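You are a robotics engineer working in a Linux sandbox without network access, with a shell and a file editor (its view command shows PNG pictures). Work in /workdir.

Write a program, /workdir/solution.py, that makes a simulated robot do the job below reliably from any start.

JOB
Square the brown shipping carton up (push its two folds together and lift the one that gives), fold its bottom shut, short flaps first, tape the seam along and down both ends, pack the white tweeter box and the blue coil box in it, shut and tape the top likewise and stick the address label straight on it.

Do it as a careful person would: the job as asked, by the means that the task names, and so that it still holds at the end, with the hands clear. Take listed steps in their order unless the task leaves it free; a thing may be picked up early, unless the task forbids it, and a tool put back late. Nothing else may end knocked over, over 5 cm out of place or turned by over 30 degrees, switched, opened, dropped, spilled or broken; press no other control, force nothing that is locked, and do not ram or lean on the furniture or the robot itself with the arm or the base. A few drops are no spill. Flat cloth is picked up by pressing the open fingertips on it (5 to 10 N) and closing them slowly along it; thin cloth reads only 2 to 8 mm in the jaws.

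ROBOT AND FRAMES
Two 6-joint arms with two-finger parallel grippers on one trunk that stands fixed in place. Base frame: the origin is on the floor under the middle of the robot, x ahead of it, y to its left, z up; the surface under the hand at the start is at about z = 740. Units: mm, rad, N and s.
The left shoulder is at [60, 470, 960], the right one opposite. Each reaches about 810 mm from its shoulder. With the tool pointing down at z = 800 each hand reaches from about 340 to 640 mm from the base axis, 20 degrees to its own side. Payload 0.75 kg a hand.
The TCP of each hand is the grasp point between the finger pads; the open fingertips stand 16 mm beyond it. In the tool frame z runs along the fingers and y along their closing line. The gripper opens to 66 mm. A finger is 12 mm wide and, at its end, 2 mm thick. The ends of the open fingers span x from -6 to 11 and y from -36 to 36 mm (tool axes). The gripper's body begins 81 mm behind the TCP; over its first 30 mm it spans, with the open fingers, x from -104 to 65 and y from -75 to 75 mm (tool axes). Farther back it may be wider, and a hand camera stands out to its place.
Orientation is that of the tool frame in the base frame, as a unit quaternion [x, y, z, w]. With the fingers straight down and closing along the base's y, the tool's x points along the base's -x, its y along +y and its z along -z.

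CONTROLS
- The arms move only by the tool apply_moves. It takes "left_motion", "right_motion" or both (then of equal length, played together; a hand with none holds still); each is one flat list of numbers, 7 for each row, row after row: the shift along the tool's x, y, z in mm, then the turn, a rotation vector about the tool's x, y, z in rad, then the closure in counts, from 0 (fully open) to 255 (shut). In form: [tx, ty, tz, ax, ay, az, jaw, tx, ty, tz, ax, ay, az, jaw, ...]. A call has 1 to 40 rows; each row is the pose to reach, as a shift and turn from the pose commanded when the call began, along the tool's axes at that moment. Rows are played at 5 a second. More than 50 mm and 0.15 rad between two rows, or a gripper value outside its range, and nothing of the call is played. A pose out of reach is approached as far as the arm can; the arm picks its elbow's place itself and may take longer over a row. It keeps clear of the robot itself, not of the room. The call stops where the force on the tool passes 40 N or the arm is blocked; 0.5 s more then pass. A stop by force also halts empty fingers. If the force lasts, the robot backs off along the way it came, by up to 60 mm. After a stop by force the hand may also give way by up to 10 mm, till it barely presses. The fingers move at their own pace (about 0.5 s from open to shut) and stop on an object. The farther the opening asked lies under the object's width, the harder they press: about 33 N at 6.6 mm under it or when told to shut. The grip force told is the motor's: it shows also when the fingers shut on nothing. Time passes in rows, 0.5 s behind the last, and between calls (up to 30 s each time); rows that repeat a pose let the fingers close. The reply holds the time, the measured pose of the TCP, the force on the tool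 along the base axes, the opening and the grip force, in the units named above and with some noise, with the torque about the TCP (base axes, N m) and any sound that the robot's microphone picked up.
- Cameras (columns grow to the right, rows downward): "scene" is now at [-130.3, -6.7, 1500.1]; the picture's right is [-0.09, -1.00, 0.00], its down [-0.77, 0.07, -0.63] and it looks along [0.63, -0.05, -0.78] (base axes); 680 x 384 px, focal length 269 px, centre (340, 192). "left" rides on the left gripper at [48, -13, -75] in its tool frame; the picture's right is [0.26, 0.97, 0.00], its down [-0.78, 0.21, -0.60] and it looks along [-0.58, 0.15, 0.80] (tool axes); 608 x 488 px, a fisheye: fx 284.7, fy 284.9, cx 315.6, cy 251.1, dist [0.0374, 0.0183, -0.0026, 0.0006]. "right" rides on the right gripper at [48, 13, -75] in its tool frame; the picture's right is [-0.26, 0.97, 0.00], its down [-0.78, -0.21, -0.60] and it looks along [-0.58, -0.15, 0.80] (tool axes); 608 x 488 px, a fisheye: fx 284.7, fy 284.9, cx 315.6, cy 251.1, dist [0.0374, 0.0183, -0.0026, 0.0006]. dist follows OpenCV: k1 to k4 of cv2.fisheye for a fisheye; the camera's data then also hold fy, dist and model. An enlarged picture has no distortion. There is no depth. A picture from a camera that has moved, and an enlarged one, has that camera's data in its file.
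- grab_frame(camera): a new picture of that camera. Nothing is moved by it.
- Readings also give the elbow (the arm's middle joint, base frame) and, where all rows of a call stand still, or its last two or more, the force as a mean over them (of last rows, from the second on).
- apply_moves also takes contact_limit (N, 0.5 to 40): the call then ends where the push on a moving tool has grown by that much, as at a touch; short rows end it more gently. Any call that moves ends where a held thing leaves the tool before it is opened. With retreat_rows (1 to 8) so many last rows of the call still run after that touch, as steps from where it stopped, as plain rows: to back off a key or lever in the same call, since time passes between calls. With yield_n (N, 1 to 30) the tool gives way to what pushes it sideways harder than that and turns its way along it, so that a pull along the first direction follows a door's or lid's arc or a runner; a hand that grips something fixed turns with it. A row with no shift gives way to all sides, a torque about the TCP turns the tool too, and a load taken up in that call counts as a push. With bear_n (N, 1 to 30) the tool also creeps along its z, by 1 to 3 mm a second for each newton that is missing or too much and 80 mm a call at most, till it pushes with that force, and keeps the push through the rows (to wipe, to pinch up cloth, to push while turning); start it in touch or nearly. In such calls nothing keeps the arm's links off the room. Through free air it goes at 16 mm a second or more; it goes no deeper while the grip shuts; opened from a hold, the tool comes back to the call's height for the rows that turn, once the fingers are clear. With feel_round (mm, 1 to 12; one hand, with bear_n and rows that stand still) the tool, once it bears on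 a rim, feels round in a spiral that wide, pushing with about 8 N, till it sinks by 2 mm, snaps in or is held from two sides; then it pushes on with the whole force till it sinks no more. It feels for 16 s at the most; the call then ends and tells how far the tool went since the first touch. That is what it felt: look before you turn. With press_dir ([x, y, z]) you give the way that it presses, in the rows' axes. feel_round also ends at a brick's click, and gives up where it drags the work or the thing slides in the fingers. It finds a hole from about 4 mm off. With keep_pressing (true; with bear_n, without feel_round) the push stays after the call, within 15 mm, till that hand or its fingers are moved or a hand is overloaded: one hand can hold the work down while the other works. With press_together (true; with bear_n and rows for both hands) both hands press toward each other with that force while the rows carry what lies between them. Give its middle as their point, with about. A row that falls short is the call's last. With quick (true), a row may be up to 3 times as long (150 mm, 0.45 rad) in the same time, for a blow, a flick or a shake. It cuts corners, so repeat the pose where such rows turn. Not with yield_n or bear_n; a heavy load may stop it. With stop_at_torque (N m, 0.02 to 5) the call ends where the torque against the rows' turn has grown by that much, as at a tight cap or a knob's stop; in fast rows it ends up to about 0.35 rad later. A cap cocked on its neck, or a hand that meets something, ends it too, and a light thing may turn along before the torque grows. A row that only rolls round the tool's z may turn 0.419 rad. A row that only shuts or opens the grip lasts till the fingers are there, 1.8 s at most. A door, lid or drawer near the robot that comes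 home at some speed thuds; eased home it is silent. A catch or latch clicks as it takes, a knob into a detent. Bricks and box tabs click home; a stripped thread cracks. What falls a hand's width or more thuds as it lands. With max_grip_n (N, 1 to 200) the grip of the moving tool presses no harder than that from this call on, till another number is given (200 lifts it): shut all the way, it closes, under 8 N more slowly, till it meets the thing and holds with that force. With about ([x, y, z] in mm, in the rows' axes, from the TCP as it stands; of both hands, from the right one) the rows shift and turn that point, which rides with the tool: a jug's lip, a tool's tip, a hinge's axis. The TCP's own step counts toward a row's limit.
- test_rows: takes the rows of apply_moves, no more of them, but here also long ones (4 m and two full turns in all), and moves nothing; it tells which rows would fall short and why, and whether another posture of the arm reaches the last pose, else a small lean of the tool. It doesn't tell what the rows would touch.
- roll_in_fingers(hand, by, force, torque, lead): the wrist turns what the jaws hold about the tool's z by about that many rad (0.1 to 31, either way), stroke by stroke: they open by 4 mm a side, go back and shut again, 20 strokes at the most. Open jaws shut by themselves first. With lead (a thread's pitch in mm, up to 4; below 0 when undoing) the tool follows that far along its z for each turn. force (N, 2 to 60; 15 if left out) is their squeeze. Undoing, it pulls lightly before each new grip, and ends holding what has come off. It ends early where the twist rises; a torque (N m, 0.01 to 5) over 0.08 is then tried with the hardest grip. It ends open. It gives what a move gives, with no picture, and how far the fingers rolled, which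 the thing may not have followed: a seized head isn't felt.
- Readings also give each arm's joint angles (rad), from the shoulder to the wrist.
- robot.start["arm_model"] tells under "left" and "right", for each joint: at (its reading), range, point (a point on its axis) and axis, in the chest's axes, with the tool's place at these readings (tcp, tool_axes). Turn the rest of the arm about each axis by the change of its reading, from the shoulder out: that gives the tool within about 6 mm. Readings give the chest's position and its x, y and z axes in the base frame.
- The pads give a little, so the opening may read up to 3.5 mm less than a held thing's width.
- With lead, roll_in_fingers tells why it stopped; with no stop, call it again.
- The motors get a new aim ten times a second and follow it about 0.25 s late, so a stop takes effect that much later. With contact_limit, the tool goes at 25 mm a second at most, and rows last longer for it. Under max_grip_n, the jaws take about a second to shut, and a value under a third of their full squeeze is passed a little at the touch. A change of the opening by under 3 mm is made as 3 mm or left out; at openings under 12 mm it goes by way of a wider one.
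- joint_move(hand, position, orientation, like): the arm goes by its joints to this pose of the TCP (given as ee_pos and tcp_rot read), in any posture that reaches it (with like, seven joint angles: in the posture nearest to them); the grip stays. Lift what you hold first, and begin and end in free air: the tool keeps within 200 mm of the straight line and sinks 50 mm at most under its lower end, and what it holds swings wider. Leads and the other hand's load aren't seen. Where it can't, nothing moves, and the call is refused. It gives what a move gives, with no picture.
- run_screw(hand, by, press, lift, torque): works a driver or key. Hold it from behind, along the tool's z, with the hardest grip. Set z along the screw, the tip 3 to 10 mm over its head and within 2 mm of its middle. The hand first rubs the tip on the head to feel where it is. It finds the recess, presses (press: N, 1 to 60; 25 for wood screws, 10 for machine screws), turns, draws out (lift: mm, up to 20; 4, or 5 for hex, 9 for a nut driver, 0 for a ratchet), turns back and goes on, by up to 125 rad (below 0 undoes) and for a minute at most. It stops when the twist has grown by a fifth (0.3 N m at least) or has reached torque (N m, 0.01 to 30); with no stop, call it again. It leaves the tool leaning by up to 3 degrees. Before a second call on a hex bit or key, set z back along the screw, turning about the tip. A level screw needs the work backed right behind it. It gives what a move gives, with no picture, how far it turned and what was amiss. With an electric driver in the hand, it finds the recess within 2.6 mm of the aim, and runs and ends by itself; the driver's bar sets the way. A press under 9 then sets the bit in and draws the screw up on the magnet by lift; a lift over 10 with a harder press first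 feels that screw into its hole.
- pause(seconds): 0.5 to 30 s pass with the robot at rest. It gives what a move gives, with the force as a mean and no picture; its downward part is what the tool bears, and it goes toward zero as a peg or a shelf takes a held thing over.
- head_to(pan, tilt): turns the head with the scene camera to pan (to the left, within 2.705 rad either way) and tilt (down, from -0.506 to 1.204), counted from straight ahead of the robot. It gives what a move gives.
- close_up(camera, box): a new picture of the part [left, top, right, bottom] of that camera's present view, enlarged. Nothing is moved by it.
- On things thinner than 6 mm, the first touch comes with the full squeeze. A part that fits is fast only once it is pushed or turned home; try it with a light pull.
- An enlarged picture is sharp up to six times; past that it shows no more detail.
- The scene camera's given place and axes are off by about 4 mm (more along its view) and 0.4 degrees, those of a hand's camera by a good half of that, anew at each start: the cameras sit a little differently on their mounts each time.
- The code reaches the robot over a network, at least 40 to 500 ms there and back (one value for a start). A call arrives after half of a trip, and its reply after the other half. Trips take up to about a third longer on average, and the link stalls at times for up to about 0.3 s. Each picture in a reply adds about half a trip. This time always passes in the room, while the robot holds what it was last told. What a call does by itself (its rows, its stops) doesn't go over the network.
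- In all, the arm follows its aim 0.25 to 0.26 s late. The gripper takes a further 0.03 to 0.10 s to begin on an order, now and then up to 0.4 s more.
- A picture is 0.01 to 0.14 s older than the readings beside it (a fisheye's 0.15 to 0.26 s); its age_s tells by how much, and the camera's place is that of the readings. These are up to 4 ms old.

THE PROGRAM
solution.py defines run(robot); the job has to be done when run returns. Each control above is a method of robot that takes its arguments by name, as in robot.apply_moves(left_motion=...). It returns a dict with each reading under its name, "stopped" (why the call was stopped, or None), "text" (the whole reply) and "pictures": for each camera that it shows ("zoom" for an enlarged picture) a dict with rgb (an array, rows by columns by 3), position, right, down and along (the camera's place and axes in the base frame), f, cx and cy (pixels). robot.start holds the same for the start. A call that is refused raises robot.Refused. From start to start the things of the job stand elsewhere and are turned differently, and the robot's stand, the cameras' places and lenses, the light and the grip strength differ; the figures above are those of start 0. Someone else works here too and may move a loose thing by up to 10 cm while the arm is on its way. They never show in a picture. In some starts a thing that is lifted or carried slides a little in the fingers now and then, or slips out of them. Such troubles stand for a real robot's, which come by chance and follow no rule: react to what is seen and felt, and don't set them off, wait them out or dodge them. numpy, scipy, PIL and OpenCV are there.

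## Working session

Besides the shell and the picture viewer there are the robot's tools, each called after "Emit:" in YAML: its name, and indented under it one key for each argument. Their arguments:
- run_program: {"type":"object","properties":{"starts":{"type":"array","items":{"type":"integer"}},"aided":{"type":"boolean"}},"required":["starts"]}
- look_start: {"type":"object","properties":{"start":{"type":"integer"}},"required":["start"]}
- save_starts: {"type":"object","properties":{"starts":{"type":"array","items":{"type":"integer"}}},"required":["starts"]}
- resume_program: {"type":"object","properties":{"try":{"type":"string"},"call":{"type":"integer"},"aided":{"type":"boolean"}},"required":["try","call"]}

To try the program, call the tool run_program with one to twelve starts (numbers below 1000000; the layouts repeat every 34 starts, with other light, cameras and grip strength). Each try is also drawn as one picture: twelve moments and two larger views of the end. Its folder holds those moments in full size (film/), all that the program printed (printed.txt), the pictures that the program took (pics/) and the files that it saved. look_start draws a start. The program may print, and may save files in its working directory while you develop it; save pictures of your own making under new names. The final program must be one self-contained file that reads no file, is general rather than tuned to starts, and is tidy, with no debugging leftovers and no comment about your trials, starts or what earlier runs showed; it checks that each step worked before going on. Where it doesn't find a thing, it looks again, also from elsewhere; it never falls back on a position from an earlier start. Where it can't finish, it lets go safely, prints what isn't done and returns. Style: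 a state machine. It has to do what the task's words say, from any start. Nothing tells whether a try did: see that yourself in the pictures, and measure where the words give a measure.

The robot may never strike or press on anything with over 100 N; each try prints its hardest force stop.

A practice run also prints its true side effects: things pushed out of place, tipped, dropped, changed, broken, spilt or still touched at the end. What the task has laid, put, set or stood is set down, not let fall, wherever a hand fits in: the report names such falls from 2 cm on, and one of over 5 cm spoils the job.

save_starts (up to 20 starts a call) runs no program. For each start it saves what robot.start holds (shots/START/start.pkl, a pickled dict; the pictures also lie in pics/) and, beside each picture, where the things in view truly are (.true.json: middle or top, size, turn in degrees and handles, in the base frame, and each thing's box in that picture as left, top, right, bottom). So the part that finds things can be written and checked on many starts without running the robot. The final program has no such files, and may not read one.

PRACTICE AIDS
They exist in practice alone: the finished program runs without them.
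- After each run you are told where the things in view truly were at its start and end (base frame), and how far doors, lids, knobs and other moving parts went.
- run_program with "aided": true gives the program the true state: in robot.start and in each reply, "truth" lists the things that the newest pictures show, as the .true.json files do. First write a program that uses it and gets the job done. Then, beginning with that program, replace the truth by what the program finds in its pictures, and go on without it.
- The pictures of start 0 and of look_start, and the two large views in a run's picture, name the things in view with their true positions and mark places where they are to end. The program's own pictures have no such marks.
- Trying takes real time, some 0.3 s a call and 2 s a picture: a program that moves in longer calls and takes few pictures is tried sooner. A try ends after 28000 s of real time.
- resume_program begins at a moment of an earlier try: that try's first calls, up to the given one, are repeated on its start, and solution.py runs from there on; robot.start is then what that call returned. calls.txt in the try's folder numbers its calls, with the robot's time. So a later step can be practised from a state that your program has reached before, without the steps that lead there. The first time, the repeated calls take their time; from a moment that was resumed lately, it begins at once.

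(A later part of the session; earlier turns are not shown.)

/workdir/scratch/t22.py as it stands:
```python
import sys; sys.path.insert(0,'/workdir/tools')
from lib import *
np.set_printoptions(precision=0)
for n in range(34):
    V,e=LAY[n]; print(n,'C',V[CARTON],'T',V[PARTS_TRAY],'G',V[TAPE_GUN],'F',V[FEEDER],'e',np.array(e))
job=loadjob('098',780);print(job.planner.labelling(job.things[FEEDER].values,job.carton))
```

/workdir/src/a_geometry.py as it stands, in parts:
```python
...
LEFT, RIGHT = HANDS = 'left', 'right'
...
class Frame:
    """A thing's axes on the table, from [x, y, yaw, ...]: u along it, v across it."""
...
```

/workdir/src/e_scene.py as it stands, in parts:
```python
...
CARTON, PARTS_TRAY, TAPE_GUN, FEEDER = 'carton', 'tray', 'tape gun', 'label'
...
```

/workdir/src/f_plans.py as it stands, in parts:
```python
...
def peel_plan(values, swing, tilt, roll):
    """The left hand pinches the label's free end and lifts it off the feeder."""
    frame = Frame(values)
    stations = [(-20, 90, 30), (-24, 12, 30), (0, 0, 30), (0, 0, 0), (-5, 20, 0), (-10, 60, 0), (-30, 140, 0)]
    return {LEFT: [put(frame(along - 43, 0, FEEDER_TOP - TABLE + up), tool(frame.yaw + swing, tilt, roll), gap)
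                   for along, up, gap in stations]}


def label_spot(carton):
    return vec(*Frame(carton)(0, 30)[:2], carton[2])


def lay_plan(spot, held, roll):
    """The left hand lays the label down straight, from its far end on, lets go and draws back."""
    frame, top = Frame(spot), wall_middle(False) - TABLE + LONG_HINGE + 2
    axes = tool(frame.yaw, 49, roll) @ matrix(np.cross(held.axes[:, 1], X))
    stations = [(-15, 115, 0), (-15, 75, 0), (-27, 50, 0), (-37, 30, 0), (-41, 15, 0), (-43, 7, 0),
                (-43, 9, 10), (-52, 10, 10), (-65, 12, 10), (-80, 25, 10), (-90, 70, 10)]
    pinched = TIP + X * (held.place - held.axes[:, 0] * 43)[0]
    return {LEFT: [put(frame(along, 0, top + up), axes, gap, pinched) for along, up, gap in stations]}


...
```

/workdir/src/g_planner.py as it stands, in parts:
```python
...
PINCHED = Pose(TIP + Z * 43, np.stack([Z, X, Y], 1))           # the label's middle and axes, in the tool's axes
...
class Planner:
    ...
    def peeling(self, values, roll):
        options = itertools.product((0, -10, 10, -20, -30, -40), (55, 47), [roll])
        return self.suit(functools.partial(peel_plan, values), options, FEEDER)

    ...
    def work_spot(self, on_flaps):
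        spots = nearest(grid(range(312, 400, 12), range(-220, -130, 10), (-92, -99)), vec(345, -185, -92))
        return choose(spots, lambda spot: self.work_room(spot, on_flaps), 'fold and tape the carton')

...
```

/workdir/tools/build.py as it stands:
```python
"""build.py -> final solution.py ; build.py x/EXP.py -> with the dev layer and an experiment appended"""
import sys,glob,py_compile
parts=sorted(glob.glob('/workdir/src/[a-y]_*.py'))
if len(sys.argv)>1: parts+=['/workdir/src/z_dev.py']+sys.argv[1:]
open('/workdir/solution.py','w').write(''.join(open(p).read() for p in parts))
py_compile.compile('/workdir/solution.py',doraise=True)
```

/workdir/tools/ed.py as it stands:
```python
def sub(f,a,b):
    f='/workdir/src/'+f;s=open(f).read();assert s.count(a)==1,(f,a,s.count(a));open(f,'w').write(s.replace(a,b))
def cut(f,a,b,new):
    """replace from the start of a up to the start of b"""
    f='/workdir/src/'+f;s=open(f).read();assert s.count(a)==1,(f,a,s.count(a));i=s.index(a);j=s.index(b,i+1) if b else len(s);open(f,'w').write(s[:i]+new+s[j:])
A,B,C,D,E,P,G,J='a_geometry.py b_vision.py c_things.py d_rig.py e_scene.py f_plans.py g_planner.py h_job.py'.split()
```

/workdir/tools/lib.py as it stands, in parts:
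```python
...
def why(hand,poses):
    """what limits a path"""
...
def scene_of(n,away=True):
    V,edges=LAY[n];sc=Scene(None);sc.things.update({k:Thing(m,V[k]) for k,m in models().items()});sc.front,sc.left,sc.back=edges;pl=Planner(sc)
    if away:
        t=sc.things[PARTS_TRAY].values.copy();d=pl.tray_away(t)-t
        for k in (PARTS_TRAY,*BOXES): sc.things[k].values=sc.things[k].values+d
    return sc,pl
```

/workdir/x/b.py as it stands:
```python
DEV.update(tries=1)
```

```bash
cd /workdir; cat src/b_vision.py src/z_dev.py; cat tools/mock.py tools/mockall.sh tools/lib.py
```

```text
# ---------------------------------------------------------------- pictures

def project(picture, points):
    d = np.atleast_2d(points) - picture['position']
    x, y, z = d @ picture['right'], d @ picture['down'], d @ picture['along']
    if picture.get('model') == 'fisheye':
        r = np.hypot(x, y) + 1e-9
        t = np.arctan2(r, z)
        z = r / (t * np.polyval([*picture['dist'][::-1], 1], t * t))
    return np.stack([picture['cx'] + picture['f'] * x / z, picture['cy'] + picture.get('fy', picture['f']) * y / z], -1)


def rays(picture, pixels):
    x = (pixels[:, 0] - picture['cx']) / picture['f']
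    y = (pixels[:, 1] - picture['cy']) / picture.get('fy', picture['f'])
    z = np.ones(len(x))
    if picture.get('model') == 'fisheye':
        t = r = np.hypot(x, y) + 1e-9
        for _ in range(10):
            t = r / np.polyval([*picture['dist'][::-1], 1], t * t)
        z = r / np.tan(t)
    d = np.outer(x, picture['right']) + np.outer(y, picture['down']) + np.outer(z, picture['along'])
    return d / np.linalg.norm(d, axis=1, keepdims=True)


def colours(picture):
    """For each colour of the job, how surely each pixel has it; the grey table is the reference."""
    maps = picture['maps']
    if not maps:
        image = cv2.GaussianBlur(picture['rgb'].astype(np.float32), (0, 0), 0.8)
        r, g, b = np.moveaxis(np.log(image + 4), 2, 0)
        warm, green, light = r - b, g - (r + b) / 2, image.max(2)
        grey = (np.abs(warm) < 0.22) & (np.abs(green) < 0.1) & (light > 90)
        plain = [np.median(m[grey]) for m in (warm, green, light)] if grey.mean() > 0.02 else (0.03, 0.02, 170)
        warm, green, light = warm - plain[0], green - plain[1], light / plain[2]
        lit, red = ramp(light, 0.16, 0.26), ramp(-green, 0.13, 0.23)
        neutral = 1 - ramp(np.abs(warm - 0.08), 0.2, 0.4)
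        maps.update(card=ramp(warm, 0.17, 0.33) * lit * (1 - red), orange=ramp(warm, 0.62, 0.85) * lit * (1 - red),
                    red=red * ramp(warm, 0.2, 0.4) * lit, blue=ramp(-warm, 0.3, 0.55) * lit,
                    white=neutral * ramp(light, 0.45, 0.65), bright=neutral * ramp(light, 1.05, 1.2),
                    dark=(1 - ramp(light, 0.35, 0.55)) * (1 - ramp(np.abs(warm), 0.25, 0.45)),
                    warm=warm, light=np.log(light + 0.05))
        for name in maps:
            maps[name] = maps[name].astype(np.float16)
    return maps


def sample(picture, colour, pixels):
    """A colour map's values at these pixels."""
    values = colours(picture)[colour].astype(np.float32)
    return map_coordinates(values, [pixels[..., 1] - 0.5, pixels[..., 0] - 0.5], order=1, mode='nearest')


def inside(picture, pixels, rim=0):
    height, width = picture['rgb'].shape[:2]
    return ((pixels > rim) & (pixels < vec(width, height) - rim)).all(-1)


# ---------------------------------------------------------------- solid models

Shape = namedtuple('Shape', 'corners normals depths edges faces')
Solid = namedtuple('Solid', 'place axes shape colour')


@functools.lru_cache(None)
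def prism(outline, height):
    """A convex outline (anticlockwise) in the xy plane, given a height about that plane."""
    flat, n = np.array(outline, float), len(outline)
    corners = np.vstack([np.c_[flat, np.full(n, z)] for z in (-height / 2, height / 2)])
    normals = np.array([unit(np.cross(corners[(i + 1) % n] - corners[i], Z)) for i in range(n)] + [-Z, Z])
    edges, faces = [], []
    for i in range(n):
        j = (i + 1) % n
        edges += [(i, j), (n + i, n + j), (j, n + j)]
        faces += [(i, n), (i, n + 1), (i, j)]
    return Shape(corners, normals, (corners @ normals.T).max(0), np.array(edges), np.array(faces))


def block(length, width, height):
    x, y = length / 2, width / 2
    return prism(((-x, -y), (x, -y), (x, y), (-x, y)), height)


def drum(radius, height):
    return prism(tuple((radius * cos(a), radius * sin(a)) for a in range(0, 360, 15)), height)


def corners(solid):
    return solid.place + solid.shape.corners @ solid.axes.T


def first_hit(solids, eye, directions):
    """For each ray, the number of the nearest solid on it (-1 for none) and its distance."""
    nearest, distance = np.full(len(directions), -1), np.full(len(directions), np.inf)
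    for i, solid in enumerate(solids):
        normals = solid.shape.normals @ solid.axes.T
        slope = directions @ normals.T + 1e-12
        t = (solid.shape.depths - normals @ (eye - solid.place)) / slope
        enter, leave = np.where(slope < 0, t, -np.inf).max(1), np.where(slope > 0, t, np.inf).min(1)
        hit = (0 < enter) & (enter < leave) & (enter < distance)
        nearest[hit], distance[hit] = i, enter[hit]
    return nearest, distance


def clearance(points, solids):
    """How far the points keep off the solids, at least."""
    return min([(((points - s.place) @ s.axes) @ s.shape.normals.T - s.shape.depths).max(1).min() for s in solids], default=np.inf)


def skeleton(solids):
    """Points along the solids' edges."""
    ends = np.vstack([corners(solid)[solid.shape.edges] for solid in solids])
    return np.vstack([ends[:, 0] + (ends[:, 1] - ends[:, 0]) * share for share in np.arange(0, 1, 0.125)])


def carried(solids, owners, points):
    """Points given in their owners' axes, in the base frame."""
    places, axes = np.array([s.place for s in solids]), np.array([s.axes for s in solids])
    return places[owners] + np.einsum('nij,nj->ni', axes[owners], points)


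Outline = namedtuple('Outline', 'owners points pixels normals colours behind')
ALIKE = {'card': ('card', 'orange'), 'orange': ('card', 'orange'), 'white': ('white', 'bright')}


def outline(picture, solids, others=(), spacing=8.0):
    """Points on the solids' visible contours where the colour should change, with outward normals."""
    eye, owners, points, tangents = picture['position'], [], [], []
    for i, solid in enumerate(solids):
        shape = solid.shape
        facing = shape.normals @ ((eye - solid.place) @ solid.axes) > shape.depths
        contour = facing[shape.faces[:, 0]] != facing[shape.faces[:, 1]]
        for a, b in shape.corners[shape.edges[contour & (solid.colour not in (None, 'dark'))]]:
            n = int(norm(b - a) / spacing)
            owners += [i] * n
            points += [a + (b - a) * (k + 1) / (n + 1) for k in range(n)]
            tangents += [solid.axes @ unit(b - a)] * n
    owners, points = np.array(owners), np.array(points)
    places = carried(solids, owners, points)
    pixels = project(picture, places)
    along = project(picture, places + np.array(tangents)) - pixels
    normals = along[:, ::-1] * vec(1, -1) / (np.linalg.norm(along, axis=1, keepdims=True) + 1e-9)
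    middles = np.array([corners(s).mean(0) for s in solids])[owners]
    normals *= -np.sign(((project(picture, places + (middles - places) * 0.01) - pixels) * normals).sum(1))[:, None]
    solids = [*solids, *others]
    names = np.array([str(s.colour) for s in solids] + ['table'])
    distance = np.linalg.norm(places - eye, axis=1)
    keep = inside(picture, pixels, 6) & ((places - eye) @ picture['along'] > 0.45 * distance)
    owners, points, pixels, normals, distance = (a[keep] for a in (owners, points, pixels, normals, distance))
    hit, depth = first_hit(solids, eye, rays(picture, pixels - normals * 0.3))
    keep = (names[hit] == names[owners]) & (depth > distance - 15)
    for out in (1.5, 4):
        hit, depth = first_hit(solids, eye, rays(picture, pixels + normals * out))
        alike = [other in ALIKE.get(own, (own,)) for own, other in zip(names[owners], names[hit])]
        keep &= ~np.array(alike, bool) & (depth > distance - 4)
    return Outline(owners[keep], points[keep], pixels[keep], normals[keep], names[owners][keep], names[hit][keep])


def edges_near(picture, line, reach, width=4):
    """How far out from each contour point its colour ends, whether it does, and whether an arm hides it."""
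    offsets = np.arange(-reach - width, reach + width + 1)
    pixels = line.pixels[:, None] + line.normals[:, None] * offsets[:, None]
    profile = np.zeros(pixels.shape[:2])
    for colour in set(line.colours):
        profile[line.colours == colour] = sample(picture, colour, pixels[line.colours == colour])
    side = np.linspace(0.5, 1, width)
    windows = functools.partial(np.lib.stride_tricks.sliding_window_view, window_shape=2 * width + 1, axis=1)
    drop = windows(profile) @ np.r_[side, 0, -side[::-1]] / side.sum()
    hidden = windows(sample(picture, 'dark', pixels))[:, :, width + 2:].mean(2) > 0.5
    hidden &= (line.behind != 'dark')[:, None]
    best = np.argmax(drop * ~hidden - 0.25 * np.abs(offsets[width:-width]) / reach, 1)
    rows = np.arange(len(best))
    near = pixels[rows[:, None], best[:, None] + width + np.arange(-3, 4)] - 0.5
    rgb = np.stack([map_coordinates(picture['rgb'][..., k], [near[..., 1], near[..., 0]], float, 1, 'nearest')
                    for k in range(3)], -1)
    rgb -= rgb[:, -1:]
    covered = np.clip((rgb * rgb[:, :1]).sum(2) / ((rgb[:, :1] ** 2).sum(2) + 1e-6), 0, 1).sum(1)
    good = (drop[rows, best] > 0.45) & ~hidden[rows, best] & (0 < best) & (best < 2 * reach)
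    return best - reach + np.clip(covered - 3.5, -1.5, 1.5), good, hidden[:, reach]


Fit = namedtuple('Fit', 'values share count')


def fit(model, guess, spread, others=(), reaches=(14, 8, 5, 4)):
    """Adjusts values till the contours of model(values) = (solids, pictures) lie on the pictures' edges."""
    guess, spread = np.array(guess, float), np.array(spread, float)
    values = guess.copy()
    for reach in reaches:
        solids, pictures = model(values)
        found, visible = [], 0
        for i, picture in enumerate(pictures):
            line = outline(picture, solids, others)
            if len(line.owners):
                offset, good, hidden = edges_near(picture, line, reach)
                visible += (good | ~hidden).sum()
                targets = line.pixels + line.normals * offset[:, None]
                found.append((i, line.owners[good], line.points[good], line.normals[good], targets[good]))

        def misses(trial):
            solids, pictures = model(trial)
            return np.concatenate([((project(pictures[i], carried(solids, owners, points)) - targets) * normals).sum(1)
                                   for i, owners, points, normals, targets in found] + [[]])

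        miss = misses(values)
        if len(miss) < 8:
            return Fit(values, 0.0, 0)
        slopes = np.stack([(misses(values + step * 0.01) - miss) / 0.01 for step in np.diag(spread)], 1)
        change = np.zeros(len(values))
        for scale in (reach / 2, reach / 3, max(1, reach / 5), max(0.8, reach / 8)):
            weight = 0.25 / (1 + ((miss + slopes @ change) / scale) ** 2) ** 2
            change = -np.linalg.solve(slopes.T @ (slopes * weight[:, None]) + np.eye(len(values)),
                                      slopes.T @ (weight * miss) + (values - guess) / spread)
        values = values + change * spread
    count = int((np.abs(miss + slopes @ change) < 2).sum())
    return Fit(values, count / visible, count)


def from_above(picture, colour, middle, half, cell):
    """A colour map as seen on the level plane through `middle`; rows run along x, columns along y."""
    line = np.arange(-half, half + 1) * cell
    grid = middle + np.stack(np.meshgrid(line, line, [0.0], indexing='ij'), -1).reshape(-1, 3)
    pixels = project(picture, grid)
    return (sample(picture, colour, pixels) * inside(picture, pixels)).reshape(len(line), -1).astype(np.float32)


def search(picture, model, guess, reach, turns, others=()):
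    """The values, but for x, y and yaw as guessed, at which the model best matches the picture's colours."""
    eye, points = picture['position'], np.vstack([corners(s) for s in model(guess) if s.colour])
    middle = at(guess, points[:, 2].mean())
    size = np.linalg.norm(points - middle, axis=1).max() * 1.3
    cell = np.clip(size / 40, 2.5, 6)
    half, extra = int(size / cell) + 6, int(reach / cell)
    names = sorted({s.colour for s in model(guess) if s.colour})

    def drawing(solids, half):
        """The solids as seen on the plane: the number of each cell's colour, 255 for any other."""
        drawn = np.zeros((2 * half + 1,) * 2, np.uint8)
        for solid in sorted(solids, key=lambda s: -norm(s.place - eye)):
            d = corners(solid) - eye
            if d[:, 2].max() < -20:
                cells = ((eye + d * ((middle[2] - eye[2]) / d[:, 2:]) - middle)[:, 1::-1] / cell + half) * 16
                cv2.fillConvexPoly(drawn, cv2.convexHull(cells.astype(np.int32)),
                                   names.index(solid.colour) + 1 if solid.colour in names else 255, shift=4)
        return drawn

    covered = drawing(others, half + extra) > 0
    maps = [np.where(covered, np.float32(0.4), from_above(picture, name, middle, half + extra, cell)) for name in names]
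    best = (-np.inf, None)
    for yaw in guess[2] + np.array(turns, float):
        drawn, score = drawing(model([*guess[:2], yaw, *guess[3:]]), half), 0
        for k, values in enumerate(maps):
            own = (drawn == k + 1).astype(np.float32)
            ring = cv2.dilate(own, np.ones((9, 9))) * (drawn != k + 1) * (drawn != 255)
            score = score + cv2.matchTemplate(values, own / max(own.sum(), 1) - ring / max(ring.sum(), 1), cv2.TM_CCORR)
        i, j = np.unravel_index(np.argmax(score), score.shape)
        if score[i, j] > best[0]:
            best = score[i, j], vec(guess[0] + (i - extra) * cell, guess[1] + (j - extra) * cell, yaw, *guess[3:])
    return best[1]


# ---------------------------------------------------------------- development layer
import pickle, time, io, types, os
np.set_printoptions(precision=0, suppress=True, linewidth=200)
TRUTH = {}
DEV = dict(resume=None, stop=None, verbose=(), tries=1, state=None, patch=None)
G = globals()
def slim(p): return {**p, 'maps': {}}
def F(v): return ','.join('%.0f' % x for x in np.ravel(v))
LOG = []
def log(*a):
    line = ' '.join(str(x) for x in a); LOG.append(line)
    open('log.txt', 'a').write(line + '\n')
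_call = Rig.call
def _counted(self, control, **kw):
    r = _call(self, control, **kw)
    self.calls = getattr(self, 'calls', 0) + 1
    self.last = {k: v for k, v in r.items() if k.endswith('force') or k == 'clock'}
    if r.get('truth'):
        for t in r['truth']: TRUTH[t['name'].replace('brown shipping carton', 'C').strip()] = t
    return r
Rig.call = _counted
class _P(pickle.Pickler):
    def persistent_id(s, o):
        if o is s.robot: return 'ROBOT'
        if isinstance(o, (type, types.FunctionType)) and G.get(getattr(o, '__name__', '')) is o: return o.__name__
class _U(pickle.Unpickler):
    def persistent_load(s, k): return s.robot if k == 'ROBOT' else G[k]
def save(job, name):
    if job.rig.view: job.rig.view = slim(job.rig.view)
    with open(name, 'wb') as f: p = _P(f); p.robot = job.rig.robot; p.dump(job)
def load(robot, name):
    with open(name, 'rb') as f: u = _U(f); u.robot = robot; return u.load()
def truth_line():
    T = TRUTH; s = ' '.join('%s%s=%.0f' % (k.split()[1][0], k.split()[2][0], t['now']) for k, t in sorted(T.items()) if 'now' in t and k[0] == 'C' and abs(t['now']) > 1.5)
    if 'C' in T: s += ' C %s y%.0f t%.0f' % (F(T['C']['centre']), T['C']['yaw'], T['C']['tilt'])
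    if 'C inside' in T: s += ' I %s' % F(T['C inside']['top'])
    return s
_move = Rig.move
def peek(rig):
    TRUTH.clear(); c = JOB[0].things[CARTON]; rig.look(SCENE, c.corners + Z * 20); log('     T', rig.calls, truth_line())
JOB = []
def _logged_move(self, plan, *a, **k):
    n = len(next(iter(plan.values())))
    if JOB[0].entering in DEV.get('trace', ()) and n > 1 and not a and type(self.robot).__name__ != 'Mock':
        for i in range(n): _logged_move(self, part(plan, i, i + 1), **k); peek(self)
        return
    try: _move(self, plan, *a, **k)
    except Trouble as e: log('  !', self.calls, str(e)[:110]); raise
    finally:
        if not getattr(self, 'quiet', 0):
            log('  m', self.calls, *['%s %s lag %s g%.0f F%s' % (h[0], F(self.arms[h].pose.place + self.arms[h].pose.axes @ TIP), F(self.arms[h].lag), self.arms[h].gap, F(self.last.get(h + '_ft_force', 0))) for h in plan])
Rig.move = _logged_move
_advance = Rig.advance
def _logged_advance(self, ways, *a, **k):
    self.quiet = 1
    try: r = _advance(self, ways, *a, **k)
    finally: self.quiet = 0
    log('  adv', self.calls, r, *['%s %s lag %s' % (h[0], F(self.arms[h].pose.place + self.arms[h].pose.axes @ TIP), F(self.arms[h].lag)) for h in ways])
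    return r
Rig.advance = _logged_advance
_match = Scene.match
def _logged_match(self, thing, pictures, *a):
    f = _match(self, thing, pictures, *a); name = [k for k, t in self.things.items() if t is thing]
    log('  see', self.rig.calls, name[0][:6] if name else '', F(f.values), '%.2f/%d' % (f.share, f.count), truth_line() if name == [CARTON] else ''); TRUTH.clear()
    save_fit(self, thing, pictures, f)
    return f
def save_fit(self, thing, pictures, f):
    with open('fit%d.pkl' % self.rig.calls, 'wb') as o:
        p = _P(o); p.robot = self.rig.robot; p.dump((thing, [{**slim(q), 'rgb': cv2.imencode('.png', q['rgb'])[1]} for q in pictures], self.in_front(thing), f))
Scene.match = _logged_match
_measure = Scene.measure
def _logged_measure(self, hand, held, solids_at):
    G['fit'] = (lambda *a, **k: FITS.append((a, _fit(*a, **k))) or FITS[-1][1])
    try: held = _measure(self, hand, held, solids_at); return held
    finally:
        G['fit'] = _fit; aim, h = self.rig.arms[hand].aim, held; A = aim.axes @ h.axes; r = aim.place + aim.axes @ h.place; (a, f) = FITS.pop()
        s = '  %s %d %.2f/%d in %s at %s lean %.0f side %.0f' % (solids_at.__name__, self.rig.calls, f.share, f.count, F(h.place), F(r), np.degrees(np.arccos(-A[2, 0])), np.degrees(np.arcsin(A[2, 2 if hand == RIGHT else 1])))
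        g = TRUTH.get('red tape gun') if hand == RIGHT else None
        if g: s += ' err %s' % F(r + A @ vec(-141.5, 50.5, 0) - g['centre'])
        if hand == LEFT: g = TRUTH.get('address label', {}); s += ' az %.1f T %s %s %s' % (wrap(azimuth(A[:, 1]), 180), g.get('centre'), g.get('yaw'), g.get('tilt'))
        log(s); solids, pics = a[0](f.values)
        with open('held%d.pkl' % self.rig.calls, 'wb') as o:
            p = _P(o); p.robot = self.rig.robot; p.dump((solids, [{**slim(q), 'rgb': cv2.imencode('.png', q['rgb'])[1]} for q in pics], a[3], f))
_fit, FITS = fit, []
Scene.measure = _logged_measure
class Halt(BaseException): pass
def _wrap(name):
    f = getattr(Job, name)
    @functools.wraps(f)
    def state(self):
        self.entered = getattr(self, 'entered', 0) + 1
        key = '%s%s' % (name, '' if self.on_flaps else '2'); n = self.rig.calls = getattr(self.rig, 'calls', 0)
        self.entering = name; save(self, 'm%d.pkl' % n)
        log('STATE', key, n, 't=%.0f' % getattr(self.rig, 'last', {}).get('clock', 0)); print(key, n, end=' | ')
        if DEV['stop'] and key in DEV['stop'] and self.entered > self.first: raise Halt
        return f(self)
    setattr(Job, name, state)
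def states():
    import re
    return [k for k in 'survey make_room lay_out push_open overbend stand_up fold_short fold_long hold_flaps take_gun tape check_tape lay_over pack stick_label tidy_up'.split() + DEV.get('more', []) if hasattr(Job, k)]
def mock_up(robot):
    V, edges = pickle.load(open('/workdir/scratch/layouts.pkl', 'rb'))[robot.number]
    M = {CARTON: flat_carton, PARTS_TRAY: tray, 'white': functools.partial(box, 'white'), 'blue': functools.partial(box, 'blue'), TAPE_GUN: lying_gun, FEEDER: feeder}
    def survey(self): self.things.update({k: Thing(m, V[k]) for k, m in M.items()}); self.front, self.left, self.back = edges
    def soft(ok, what):
        if not ok and any(w in what for w in ('no room', 'reach', 'cannot follow', 'free way', 'come to its')): raise Trouble(what)
    Scene.survey = survey; Scene.calibrate = lambda s: None; Scene.glance = lambda s, *a, **k: True; G['check'] = soft
    def adv(self, ways, distance, *a, **k):
        d = min(14, distance) if distance < 60 else 40
        self.move({h: [shifted(self.arms[h].aim, w * d)] for h, w in ways.items()}); return d
    Rig.advance = adv; Scene.measure = lambda s, hand, held, m: held; G['save'] = lambda *a: None
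    for k, v in DEV.get('mock', {}).items(): setattr(Job, k, v)
_wrapped = []
def run(robot):
    G['TRIES'] = DEV['tries']
    if os.path.exists('log.txt'): os.remove('log.txt')
    if not _wrapped: _wrapped.extend(_wrap(k) for k in states())
    if (type(robot).__name__ == 'Mock'): mock_up(robot)
    if DEV['resume'] and not (type(robot).__name__ == 'Mock'):
        job = load(robot, '/workdir/runs/' + DEV['resume'] + '.pkl'); job.entered -= 1
        for arm in job.arms.values():
            arm.read(robot.start)
            if not hasattr(arm, 'play'): arm.play, arm.trim = vec((0.12, 1.1, 0.38, 0.1, 0.2, 0.18), (0, -0.5, -0.1, 0, -0.1, 0)), np.zeros((2, 6))
        if not hasattr(job.scene, 'free_hands'): job.scene.free_hands = HANDS
        state = getattr(job, DEV['state'] or job.entering)
    else: job = Job(robot); state = job.survey
    JOB[:] = [job]
    job.first = getattr(job, 'entered', 0) + 1
    if DEV['patch']: DEV['patch'](job)
    try: job.run(state)
    except Halt: pass
    print('calls', job.rig.calls)
"""kinematic dry run of solution.py: python3 tools/mock.py START..."""
import sys,pickle,runpy,json,os,glob,numpy as np
from scipy.spatial.transform import Rotation as Rot
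G=runpy.run_path('/workdir/solution.py');forward,inverse,Pose,HANDS=[G[k] for k in ('forward','inverse','Pose','HANDS')]
class Mock:
    mock=True
    class Refused(Exception): pass
    def __init__(s,n):
        s.number=n;s.start=pickle.load(open(f'/workdir/shots/{n}/start.pkl','rb'));s.st=dict(s.start);s.n=0;s.rows=0;s.pics=0;s.st['stopped']=None
    def out(s): s.n+=1;return dict(s.st)
    def apply_moves(s,**k):
        for h in HANDS:
            if h+'_motion' in k:
                r=np.array(k[h+'_motion']).reshape(-1,7);P=forward(h,np.delete(s.st[h+'_joint angles'],2));x=r[-1]
                assert len(r)<=40 and (r[:,6]>=0).all() and (r[:,6]<=255).all()
                assert np.linalg.norm(np.diff(np.vstack([[0]*3,r[:,:3]]),axis=0),axis=1).max()<50
                s.st[h+'_joint angles']=list(np.insert(inverse(h,Pose(P.place+P.axes@x[:3],P.axes@Rot.from_rotvec(x[3:6]).as_matrix())),2,0));s.st[h+'_finger_gap']=66*(1-x[6]/255)
        s.rows+=len(r);return s.out()
    def joint_move(s,**k): return s.out()
    def pause(s,**k): return s.out()
    head_to=pause
    def grab_frame(s,**k): s.pics+=1;return s.out()
    def close_up(s,**k): r=s.grab_frame();r['pictures']={'zoom':r['pictures']['scene']};return r
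os.chdir('/workdir/scratch')
for n in (sys.argv[1:] if sys.argv[1]!='all' else range(34)):
    m=Mock(int(n));G['run'](m);print('mock',n,'calls',m.n,'rows',m.rows,'pics',m.pics)
#!/bin/bash
# mockall.sh START... : only the failures
cd /workdir; for i in ${@:-$(seq 0 33)}; do echo $i; done | xargs -P 2 -I{} sh -c 'python3 tools/mock.py {} 2>&1 | tail -4 | tr "\n" " " | sed "s/.*| \([^|]*| [^|]*\)$/\1/; s/Not done.*mock/mock/" | cut -c1-200; echo' | grep . | sed 's/.*job is done.*mock \([0-9]*\) calls \([0-9]*\).*/ok\1(\2)/' | tr '\n' ' ' | sed 's/ \([a-z_2]* [0-9]* |\)/\n\1/g'; echo
"""dev helper: from lib import * gives the program's names plus drawing aids"""
import glob as _g,pickle,json,time,sys,os
for _f in sorted(_g.glob('/workdir/src/[a-y]_*.py')): exec(compile(open(_f).read(),_f,'exec'),globals())
np.set_printoptions(precision=1,suppress=True,linewidth=200)
def loadpic(f):
    c=json.load(open(f.replace('.png','.json')))
    for k in ('position','right','down','along'): c[k]=np.array(c[k])
    c['rgb']=cv2.imread(f)[:,:,::-1].copy();c['maps']={};return c
def draw(pic,solids,col=(0,255,0),im=None):
    if im is None: im=np.ascontiguousarray(pic['rgb'][:,:,::-1]).copy()
    for p in outline(pic,solids,(),3).pixels: im[int(p[1]),int(p[0])]=col
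    return im
def wire(pic,solids,col=(0,255,0),im=None):
    if im is None: im=np.ascontiguousarray(pic['rgb'][:,:,::-1]).copy()
    for s in solids:
        c=corners(s)
        for a,b in s.shape.edges:
            P=project(pic,np.linspace(c[a],c[b],6))
            if np.abs(P).max()<5000: cv2.polylines(im,[(P*16-8).astype(np.int32)],False,col,1,cv2.LINE_AA,4)
    return im
def mont(ims,cols,scale=1,out='/workdir/scratch/m.png'):
    H=max(i.shape[0] for i in ims);W=max(i.shape[1] for i in ims);rows=-(-len(ims)//cols);M=np.zeros((rows*H,cols*W,3),np.uint8)
    for k,i in enumerate(ims): M[k//cols*H:k//cols*H+i.shape[0],k%cols*W:k%cols*W+i.shape[1]]=i
    cv2.imwrite(out,cv2.resize(M,None,fx=scale,fy=scale,interpolation=cv2.INTER_AREA))
def truth_of(s):
    T={}
    for c in ('scene','left','right'):
        for t in json.load(open(f'/workdir/shots/{s}/pics/000_{c}.true.json'))['things']: T[t['name'].replace('brown shipping carton','C').strip()]=t
    return T
def hits(pic,solids,others=(),reach=4,k=2,crop=True,pad=25):
    """contour points: green = edge found within 2px, red = not, blue = hidden"""
    L=outline(pic,solids,others,5);off,good,hid=edges_near(pic,L,reach)
    im=cv2.resize(np.ascontiguousarray(pic['rgb'][:,:,::-1]),None,fx=k,fy=k,interpolation=cv2.INTER_CUBIC)
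    for p,n,o,g,h in zip(L.pixels,L.normals,off,good,hid):
        cv2.circle(im,tuple((p*k).astype(int)),1,(0,255,0) if g and abs(o)<2 else (0,255,255) if g else (255,0,0) if h else (0,0,255),-1)
    if crop and len(L.pixels):
        a=np.maximum(L.pixels.min(0)-pad,0).astype(int)*k;b=(L.pixels.max(0)+pad).astype(int)*k;im=im[a[1]:b[1],a[0]:b[0]]
    return im
def truevals(T):
    V={}
    for k,nm in ((CARTON,'C'),(PARTS_TRAY,'orange parts tray'),('white','white tweeter box'),('blue','blue coil box'),(TAPE_GUN,'red tape gun'),(FEEDER,'address label')):
        if nm in T:
            c=vec(*T[nm]['centre']);y=T[nm]['yaw']
            if k==CARTON: c=c+75*heading(y)
            if k==TAPE_GUN: c=vec(*T[nm]['handles'][0])
            if k==FEEDER: y+=90
            V[k]=vec(c[0],c[1],y)
    return V
def models(): return {CARTON:flat_carton,PARTS_TRAY:tray,'white':functools.partial(box,'white'),'blue':functools.partial(box,'blue'),TAPE_GUN:lying_gun,FEEDER:feeder}
def fitin(im,W,H):
    s=min(W/im.shape[1],H/im.shape[0]);return cv2.resize(im,None,fx=s,fy=s,interpolation=cv2.INTER_AREA)
import types as _t
class _U(pickle.Unpickler):
    def persistent_load(s,k): return None if k=='ROBOT' else globals()[k]
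def rundir(r): return sorted(_g.glob('/workdir/runs/%s*'%r))[-1]
def loadfit(r,n):
    thing,pics,others,f=_U(open('%s/fit%s.pkl'%(rundir(r),n),'rb')).load()
    for p in pics: p['rgb']=cv2.imdecode(p['rgb'],1)
    return thing,pics,others,f
def loadjob(r,n): return _U(open('%s/m%s.pkl'%(rundir(r),n),'rb')).load()
def why(hand,poses):
    """what limits a path"""
    worst=(1e9,)
    for i,(a,b) in enumerate(zip(poses,poses[1:])):
        for p in filled([a,b]):
            q,w,pts=inverse(hand,p),wrist(hand,p),hull(p)
            c={**{'q%dlo'%(k+1):np.degrees(q-LOWEST)[k] for k in range(6)},**{'q%dhi'%(k+1):np.degrees(HIGHEST-q)[k] for k in range(6)},'rad':(np.hypot(w[0],w[1])-175)/3,'plat':(np.maximum(pts[:,0]-PLATFORM[0],pts[:,2]-PLATFORM[2]).min()-5)/3}
            k=min(c,key=c.get);worst=min(worst,(c[k],k,i))
    return '%3.0f %s@%d'%worst
LAY=pickle.load(open('/workdir/scratch/layouts.pkl','rb'))
def scene_of(n,away=True):
    V,edges=LAY[n];sc=Scene(None);sc.things.update({k:Thing(m,V[k]) for k,m in models().items()});sc.front,sc.left,sc.back=edges;pl=Planner(sc)
    if away:
        t=sc.things[PARTS_TRAY].values.copy();d=pl.tray_away(t)-t
        for k in (PARTS_TRAY,*BOXES): sc.things[k].values=sc.things[k].values+d
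    return sc,pl
```

```bash
cd /workdir; cat > scratch/t25.py <<'E'
import sys;sys.path.insert(0,'/workdir/tools')
from lib import *
for n in (27,15,21,12,2,5,24,0):
    sc,pl=scene_of(n)
    try: c=pl.work_spot(False)
    except Trouble as e: print(n,e);continue
    spot=label_spot(c);f=sc.things[FEEDER].values
    print(n,c,'feeder',f,'edges',sc.front,sc.left,sc.back)
    for roll in (90,-90):
        print('  roll',roll,'lay',why(LEFT,lay_plan(spot,PINCHED,roll)[LEFT]),'peel',[ (sw,why(LEFT,peel_plan(f,sw,55,roll)[LEFT])) for sw in (0,-10,-20,-40)],'%.0f'%pl.peeling(f,roll)[0])
E
python3 scratch/t25.py; python3 scratch/t22.py
```

```text
27 [ 348. -190.  -92.] feeder [507.  14. -33.] edges 205.0 190.0 590.0
  roll 90 lay  -7 q3lo@0 peel [(0, '  7 q5lo@5'), (-10, ' -4 q5lo@5'), (-20, ' -4 q6hi@5'), (-40, ' -6 q6lo@5')] 13
  roll -90 lay  -7 q3lo@0 peel [(0, ' -3 q6lo@5'), (-10, ' -4 q5lo@5'), (-20, ' -2 q5lo@5'), (-40, ' 20 q5lo@0')] 10
15 [ 348. -190.  -92.] feeder [498.  46.  27.] edges 225.0 190.0 613.3884474071826
  roll 90 lay  -7 q3lo@0 peel [(0, '  2 q3lo@5'), (-10, ' 13 q2hi@1'), (-20, ' 19 q2hi@1'), (-40, ' 26 plat@1')] 11
  roll -90 lay  -7 q3lo@0 peel [(0, ' -3 q6lo@5'), (-10, ' -1 q6lo@5'), (-20, ' -2 q6lo@5'), (-40, ' -7 q6lo@5')] -1
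21 [ 348. -190.  -92.] feeder [510.  22.  16.] edges 205.0 185.0 592.4621288369776
  roll 90 lay  -7 q3lo@0 peel [(0, ' 10 q2hi@1'), (-10, ' 16 q2hi@1'), (-20, ' 21 q2hi@1'), (-40, ' 18 q5lo@1')] 10
  roll -90 lay  -7 q3lo@0 peel [(0, ' -4 q6lo@5'), (-10, ' -4 q6lo@5'), (-20, ' -6 q6lo@5'), (-40, ' -6 q6hi@5')] -4
12 [ 348. -190.  -92.] feeder [465.  41.   7.] edges 205.0 185.0 590.0
  roll 90 lay  -7 q3lo@0 peel [(0, ' 20 plat@0'), (-10, ' 20 plat@0'), (-20, ' 19 plat@0'), (-40, ' 13 q5lo@5')] 10
  roll -90 lay  -7 q3lo@0 peel [(0, '  4 q6lo@5'), (-10, '  2 q6lo@5'), (-20, '  0 q6lo@5'), (-40, ' -7 q6hi@5')] 5
2 [ 372. -190.  -92.] feeder [606. -27. -13.] edges 315.0 185.0 635.8568853726189
  roll 90 lay -37 q3lo@0 peel [(0, ' 11 q2hi@1'), (-10, ' 15 q2hi@1'), (-20, '  4 q5lo@1'), (-40, ' -6 q6hi@0')] 10
  roll -90 lay -37 q3lo@0 peel [(0, ' -6 q6lo@0'), (-10, ' -6 q6lo@0'), (-20, ' -6 q6lo@0'), (-40, ' -0 q5lo@0')] 10
5 [ 372. -190.  -92.] feeder [584.  92. -28.] edges 315.0 190.0 726.6608640586796
  roll 90 lay -37 q3lo@0 peel [(0, '  1 q5lo@5'), (-10, ' -7 q5lo@5'), (-20, ' -6 q6hi@5'), (-40, ' -6 q6hi@5')] 9
  roll -90 lay -37 q3lo@0 peel [(0, ' -7 q6hi@5'), (-10, ' -7 q5lo@5'), (-20, '  4 q5lo@0'), (-40, ' 25 q5lo@1')] 12
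24 [ 372. -190.  -92.] feeder [568.   2.  13.] edges 315.0 195.0 676.9736946809445
  roll 90 lay -37 q3lo@0 peel [(0, ' -7 q3lo@5'), (-10, '  9 q2hi@1'), (-20, ' 14 q2hi@1'), (-40, ' 11 q5lo@1')] 9
  roll -90 lay -37 q3lo@0 peel [(0, ' -7 q3lo@5'), (-10, ' -7 q6hi@4'), (-20, ' -7 q6hi@4'), (-40, ' -6 q6lo@0')] 13
0 [ 348. -190.  -92.] feeder [518.  11.  -8.] edges 205.0 190.0 590.0
  roll 90 lay  -7 q3lo@0 peel [(0, ' 23 q2hi@1'), (-10, ' 23 q5lo@1'), (-20, ' 13 q5lo@4'), (-40, ' -7 q5lo@0')] 13
  roll -90 lay  -7 q3lo@0 peel [(0, ' -6 q6lo@5'), (-10, ' -5 q6hi@5'), (-20, ' -6 q6hi@5'), (-40, ' -7 q5lo@0')] -3
0 C [ 413. -362.  -74.] T [378. -32.  88.] G [ 342. -677.    0.] F [518.  11.  -8.] e [205. 190. 590.]
1 C [ 454. -299.   16.] T [329. -41. -75.] G [ 386. -674.    0.] F [487.  66.  -2.] e [205. 190. 666.]
2 C [ 488. -363.  -83.] T [454.  45.  77.] G [ 421. -625.  -11.] F [606. -27. -13.] e [315. 185. 636.]
3 C [ 437. -357.  -69.] T [ 326.   -3. -101.] G [ 308. -673.    6.] F [473.  86.   1.] e [205. 185. 622.]
4 C [ 373. -439.  -65.] T [313. -37.  79.] G [ 254. -748.    5.] F [461. -99.  10.] e [205.  80. 590.]
5 C [ 515. -287.  -53.] T [435.  58. -86.] G [ 489. -668.   -2.] F [584.  92. -28.] e [315. 190. 727.]
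6 C [ 431. -354.  -93.] T [404.  14. -94.] G [ 394. -742.   23.] F [547.  42.   8.] e [275. 195. 590.]
7 C [ 436. -371.  -58.] T [347.  -1. 103.] G [ 382. -716.   17.] F [509.  70. -20.] e [205. 195. 640.]
8 C [ 491. -390.  -77.] T [348.  -3. 171.] G [ 372. -703.    7.] F [513.  36.   2.] e [205. 185. 655.]
9 C [ 465. -291.  -87.] T [350.  42.  70.] G [ 328. -655.   10.] F [515.  49. -15.] e [205. 185. 601.]
10 C [ 402. -334. -114.] T [366. -11.  97.] G [ 382. -695.   21.] F [508.  36. -10.] e [205. 190. 592.]
11 C [ 416. -413.  -98.] T [ 380.  -88. -168.] G [ 454. -750.   25.] F [556. -23.   5.] e [265. 145. 590.]
12 C [ 385. -294.   85.] T [328.  17.  90.] G [ 286. -729.   19.] F [465.  41.   7.] e [205. 185. 590.]
13 C [ 369. -296.  -97.] T [326.  27. -91.] G [ 313. -652.    2.] F [490.  -5.   7.] e [205. 190. 590.]
14 C [ 401. -388.  -94.] T [ 336.    6. -165.] G [ 384. -772.   10.] F [508. -14. -11.] e [225. 140. 590.]
15 C [ 401. -361. -127.] T [329. -20.  98.] G [ 331. -727.    8.] F [498.  46.  27.] e [225. 190. 613.]
16 C [ 457. -310.  -79.] T [334.  35. -74.] G [ 353. -650.  -14.] F [494.  20. -20.] e [205. 190. 616.]
17 C [ 446. -356.  -84.] T [335. -29. -98.] G [ 338. -680.    5.] F [499.  25.   0.] e [205. 185. 591.]
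18 C [ 423. -439.  -74.] T [310. -45. -90.] G [ 325. -746.   14.] F [462.   3.   2.] e [220. 150. 594.]
19 C [ 508. -414. -101.] T [385. -20. -90.] G [ 388. -730.    5.] F [549. -25.   0.] e [255. 140. 668.]
20 C [ 392. -388. -105.] T [364. -18.   3.] G [ 324. -658.   -9.] F [512. -11.   0.] e [205. 180. 590.]
21 C [ 403. -364.  -66.] T [347.  -4. 100.] G [ 360. -706.   15.] F [510.  22.  16.] e [205. 185. 592.]
22 C [ 455. -307.  -70.] T [ 340.   62. -176.] G [ 329. -683.    3.] F [510.  32.  -3.] e [205. 190. 636.]
23 C [ 386. -380.  -80.] T [345. -62.   3.] G [ 394. -705.   10.] F [527.  36.   2.] e [205. 190. 590.]
24 C [ 511. -353. -103.] T [ 409.  -13. -103.] G [ 444. -676.  -13.] F [568.   2.  13.] e [315. 195. 677.]
25 C [ 420. -430.  -90.] T [ 311. -106.   90.] G [ 338. -730.    5.] F [499. -25.   0.] e [205. 145. 590.]
26 C [ 367. -429. -111.] T [351. -54. -73.] G [ 389. -705.   -1.] F [519.   7.   4.] e [205. 180. 590.]
27 C [ 405. -320.  -73.] T [335.  66.  95.] G [ 371. -628.   10.] F [507.  14. -33.] e [205. 190. 590.]
28 C [ 384. -365.  -93.] T [352.  46. -96.] G [ 321. -614.  -11.] F [502.  72.  17.] e [205. 185. 590.]
29 C [ 451. -366.  -96.] T [370. -65. -91.] G [ 360. -673.   -7.] F [510.   5.   8.] e [205. 185. 595.]
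30 C [ 411. -393.  -91.] T [339. -65. -23.] G [ 386. -709.    3.] F [517.  -3.  -9.] e [205. 185. 590.]
31 C [ 515. -372.  -76.] T [388. -33. -96.] G [ 384. -749.   15.] F [530. -18.  -8.] e [270. 145. 682.]
32 C [ 421. -320.  -82.] T [358.  23. 180.] G [ 315. -661.   -2.] F [515. -22. -14.] e [205. 195. 590.]
33 C [ 460. -382.  -92.] T [ 357.   69. -180.] G [ 338. -728.    5.] F [507. -16.  -1.] e [230. 195. 593.]Traceback (most recent call last):
  File "/workdir/scratch/t22.py", line 6, in <module>
    job=loadjob('098',780);print(job.planner.labelling(job.things[FEEDER].values,job.carton))
                                 ^^^^^^^^^^^^^^^^^^^^^
AttributeError: 'Planner' object has no attribute 'labelling'
```

```bash
cd /workdir/tools; python3 - <<'E'
from ed import *
sub(P,"Frame(carton)(0, 30)[:2]","Frame(carton)(0, -30)[:2]")
sub(P,"stations = [(-15, 115, 0), (-15, 75, 0)","stations = [(-15, 100, 0), (-15, 75, 0)")
E
cd ..; sed -i 's/^for n in (27.*/for n in (27,2,5):/' scratch/t25.py; python3 scratch/t25.py; cat x/a.py x/full.py; python3 tools/build.py x/b.py; tools/mockall.sh 27 15 21 12
```

```text
27 [ 348. -190.  -92.] feeder [507.  14. -33.] edges 205.0 190.0 590.0
  roll 90 lay   5 q6lo@8 peel [(0, '  7 q5lo@5'), (-10, ' -4 q5lo@5'), (-20, ' -4 q6hi@5'), (-40, ' -6 q6lo@5')] 13
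  roll -90 lay  19 q3lo@0 peel [(0, ' -3 q6lo@5'), (-10, ' -4 q5lo@5'), (-20, ' -2 q5lo@5'), (-40, ' 20 q5lo@0')] 10
2 [ 372. -190.  -92.] feeder [606. -27. -13.] edges 315.0 185.0 635.8568853726189
  roll 90 lay   6 q6lo@8 peel [(0, ' 11 q2hi@1'), (-10, ' 15 q2hi@1'), (-20, '  4 q5lo@1'), (-40, ' -6 q6hi@0')] 10
  roll -90 lay  13 q3lo@0 peel [(0, ' -6 q6lo@0'), (-10, ' -6 q6lo@0'), (-20, ' -6 q6lo@0'), (-40, ' -0 q5lo@0')] 10
5 [ 372. -190.  -92.] feeder [584.  92. -28.] edges 315.0 190.0 726.6608640586796
  roll 90 lay   6 q6lo@8 peel [(0, '  1 q5lo@5'), (-10, ' -7 q5lo@5'), (-20, ' -6 q6hi@5'), (-40, ' -6 q6hi@5')] 9
  roll -90 lay  13 q3lo@0 peel [(0, ' -7 q6hi@5'), (-10, ' -7 q5lo@5'), (-20, '  4 q5lo@0'), (-40, ' 25 q5lo@1')] 12
DEV.update(resume='098_start27/m780', stop=['tidy_up2'])

ok27(333) ok15(336) ok21(337) ok12(357) 
```

```bash
cd /workdir; python3 tools/build.py x/a.py; cat tools/lg.sh tools/sh.py
```

```text
#!/bin/bash
# lg.sh [run-glob] [from-regex] : log of the latest (or given) run
cd /workdir; d=$(ls -d runs/${1:-}* | tail -1); echo $d; sed -n "/${2:-.}/,\$p" $d/log.txt
"""sh.py RUN N...: show saved in-hand fits"""
import sys; sys.path.insert(0,'/workdir/tools')
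from lib import *
from lib import _U
ims=[]
for n in sys.argv[2:]:
    solids,pics,others,f=_U(open('%s/held%s.pkl'%(rundir(sys.argv[1]),n),'rb')).load()
    for p in pics: p['rgb']=cv2.imdecode(p['rgb'],1);ims.append(fitin(hits(p,solids,others,k=3),500,400))
mont(ims,4)
```

Emit:
resume_program:
  try: "098_start27"
  call: 780
  aided: true

```text
start 27: the program ran to its end; ended at 1756 s after 24 calls; force stops 0; side effects: ship label is still touched; picture: runs/099_start27/film.png
truly, at the start (base frame, mm): brown shipping carton middle [383.0, -249.0, 742.0], turned -73.0 degrees; white tweeter box middle [339.0, 22.0, 769.0], turned 93.0 degrees; brown shipping carton inside top [340.0, -262.0, 818.0], turned -73.0 degrees; blue coil box middle [330.0, 111.0, 765.0], turned 97.0 degrees; address label middle [507.0, 14.0, 815.0], turned -123.0 degrees; orange parts tray middle [335.0, 66.0, 746.0], turned 95.0 degrees; label feeder middle [529.0, -1.0, 777.0], turned -123.0 degrees; brown shipping carton back wall middle [427.0, -392.0, 751.0], turned to 178.0 degrees (shut 90.0, open 0.0); brown shipping carton back top flap middle [512.0, -365.0, 751.0], turned to 0.0 degrees (shut 90.0, open 0.0); brown shipping carton back bottom flap middle [343.0, -418.0, 751.0], turned to 0.0 degrees (shut 90.0, open 0.0); brown shipping carton left top flap middle [453.0, -190.0, 748.0], turned to 0.0 degrees (shut 90.0, open 0.0); brown shipping carton left wall middle [372.0, -215.0, 748.0], turned to 2.0 degrees (shut 90.0, open 0.0); brown shipping carton front top flap middle [467.0, -222.0, 742.0], turned to 0.0 degrees (shut 90.0, open 0.0); brown shipping carton front bottom flap middle [298.0, -275.0, 742.0], turned to 0.0 degrees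 (shut 90.0, open 0.0); red tape gun middle [460.0, -595.0, 769.0], turned 10.0 degrees; brown shipping carton left bottom flap middle [291.0, -241.0, 748.0], turned to 0.0 degrees (shut 90.0, open 0.0)
truly, at the end (base frame, mm): brown shipping carton middle [422.0, -187.0, 792.0], turned -93.0 degrees; address label middle [248.0, 213.0, 987.0], turned 130.0 degrees; orange parts tray middle [331.0, 111.0, 746.0], turned 95.0 degrees; red tape gun middle [468.0, -587.0, 769.0], turned 10.0 degrees; brown shipping carton left wall middle [350.0, -74.0, 792.0], turned to 88.2 degrees (shut 90.0, open 0.0); brown shipping carton left top flap middle [350.0, -112.0, 839.0], turned to 90.0 degrees (shut 90.0, open 0.0); lid middle [-130.0, -730.0, 973.0], turned 90.0 degrees
truly, parts that move: brown shipping carton back wall turns from 90 (shut) to 0 (open) degrees: 178 at the start, 91.5 to 178 on the way, 91.8 at the end; brown shipping carton back top flap turns from 90 (shut) to 0 (open) degrees: 0 at the start, 0 to 90.3 on the way, 90.3 at the end; brown shipping carton back bottom flap turns from 90 (shut) to 0 (open) degrees: 0 at the start, 0 to 0 on the way, 0 at the end; brown shipping carton left top flap turns from 90 (shut) to 0 (open) degrees: 0 at the start, 0 to 90 on the way, 90 at the end; brown shipping carton left wall turns from 90 (shut) to 0 (open) degrees: 2 at the start, 2 to 88.5 on the way, 88.2 at the end; brown shipping carton front top flap turns from 90 (shut) to 0 (open) degrees: 0 at the start, 0 to 90.3 on the way, 90.2 at the end; brown shipping carton front bottom flap turns from 90 (shut) to 0 (open) degrees: 0 at the start, 0 to 0 on the way, 0 at the end; brown shipping carton left bottom flap turns from 90 (shut) to 0 (open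) degrees: 0 at the start, 0 to 89.7 on the way, 89.7 at the end
stick_label2 780 | stick_label: the left hand has lost what it held
Not done: stick the label on, put the tray back.
calls 804
```

```bash
cd /workdir; tools/lg.sh; ls runs/099_start27/ | tr '\n' ' '; ls runs/099_start27/pics | tail -8; python3 tools/sh.py 099 $(ls runs/099_start27/held* | sed 's/.*held\([0-9]*\).*/\1/')
```

```text
runs/099_start27
STATE stick_label2 780 t=0
  see 781 carton 351,-183,-93,92,90,90,86,94 0.91/88 bt=90 bw=92 ft=90 lt=90 lw=88 rt=90 rw=88 C 422,-187,792 y-93 t90
  m 782 r 311,-397,920 lag 0,-1,1 g66 F12,1,2
  see 783 label 512,17,-32 0.00/0 
  m 784 l 241,229,1023 lag 1,-1,-1 g48 F8,-11,3
  m 785 r 301,-741,1042 lag 1,-1,-2 g66 F-9,11,-8
  see 787 label 512,17,-32 1.00/46 
  see 788 label 512,17,-32 1.00/46 
  m 789 l 457,48,906 lag -2,-2,0 g30 F-7,6,5
  see 791 label 512,17,-32 0.99/70 
  m 792 l 458,49,831 lag 3,-3,4 g30 F3,-2,4
  m 793 l 456,51,828 lag 1,-2,1 g30 F10,-6,-7
  m 794 l 456,53,825 lag 1,1,-2 g30 F9,-7,-8
  m 795 l 456,54,825 lag 1,2,-2 g30 F11,-9,-9
  m 796 l 476,38,816 lag -0,-2,1 g30 F-12,9,6
  m 797 l 480,35,827 lag 4,-5,12 g0 F-7,7,9
  m 798 l 449,57,952 lag -1,1,-3 g0 F3,-4,-7
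  m 799 l 322,-166,946 lag 0,0,-1 g0 F-12,22,-2
  m 800 r 312,-396,920 lag 1,0,1 g66 F11,1,1
  label 802 0.00/0 in 0,0,59 at 320,-199,918 lean 49 side 0 az -2.7 T [333.0, -192.0, 916.0] -161.0 51
  m 803 l 240,229,1025 lag 0,-1,1 g0 F8,-12,2
  m 804 r 301,-740,1042 lag 1,-0,-2 g66 F-9,12,-10
calls.txt film film.png fit781.pkl fit783.pkl fit787.pkl fit788.pkl fit791.pkl held802.pkl log.txt m780.pkl pics printed.txt solution.py 863_zoom.json
863_zoom.png
864_left.json
864_left.png
874_zoom.json
874_zoom.png
875_right.json
875_right.png
```

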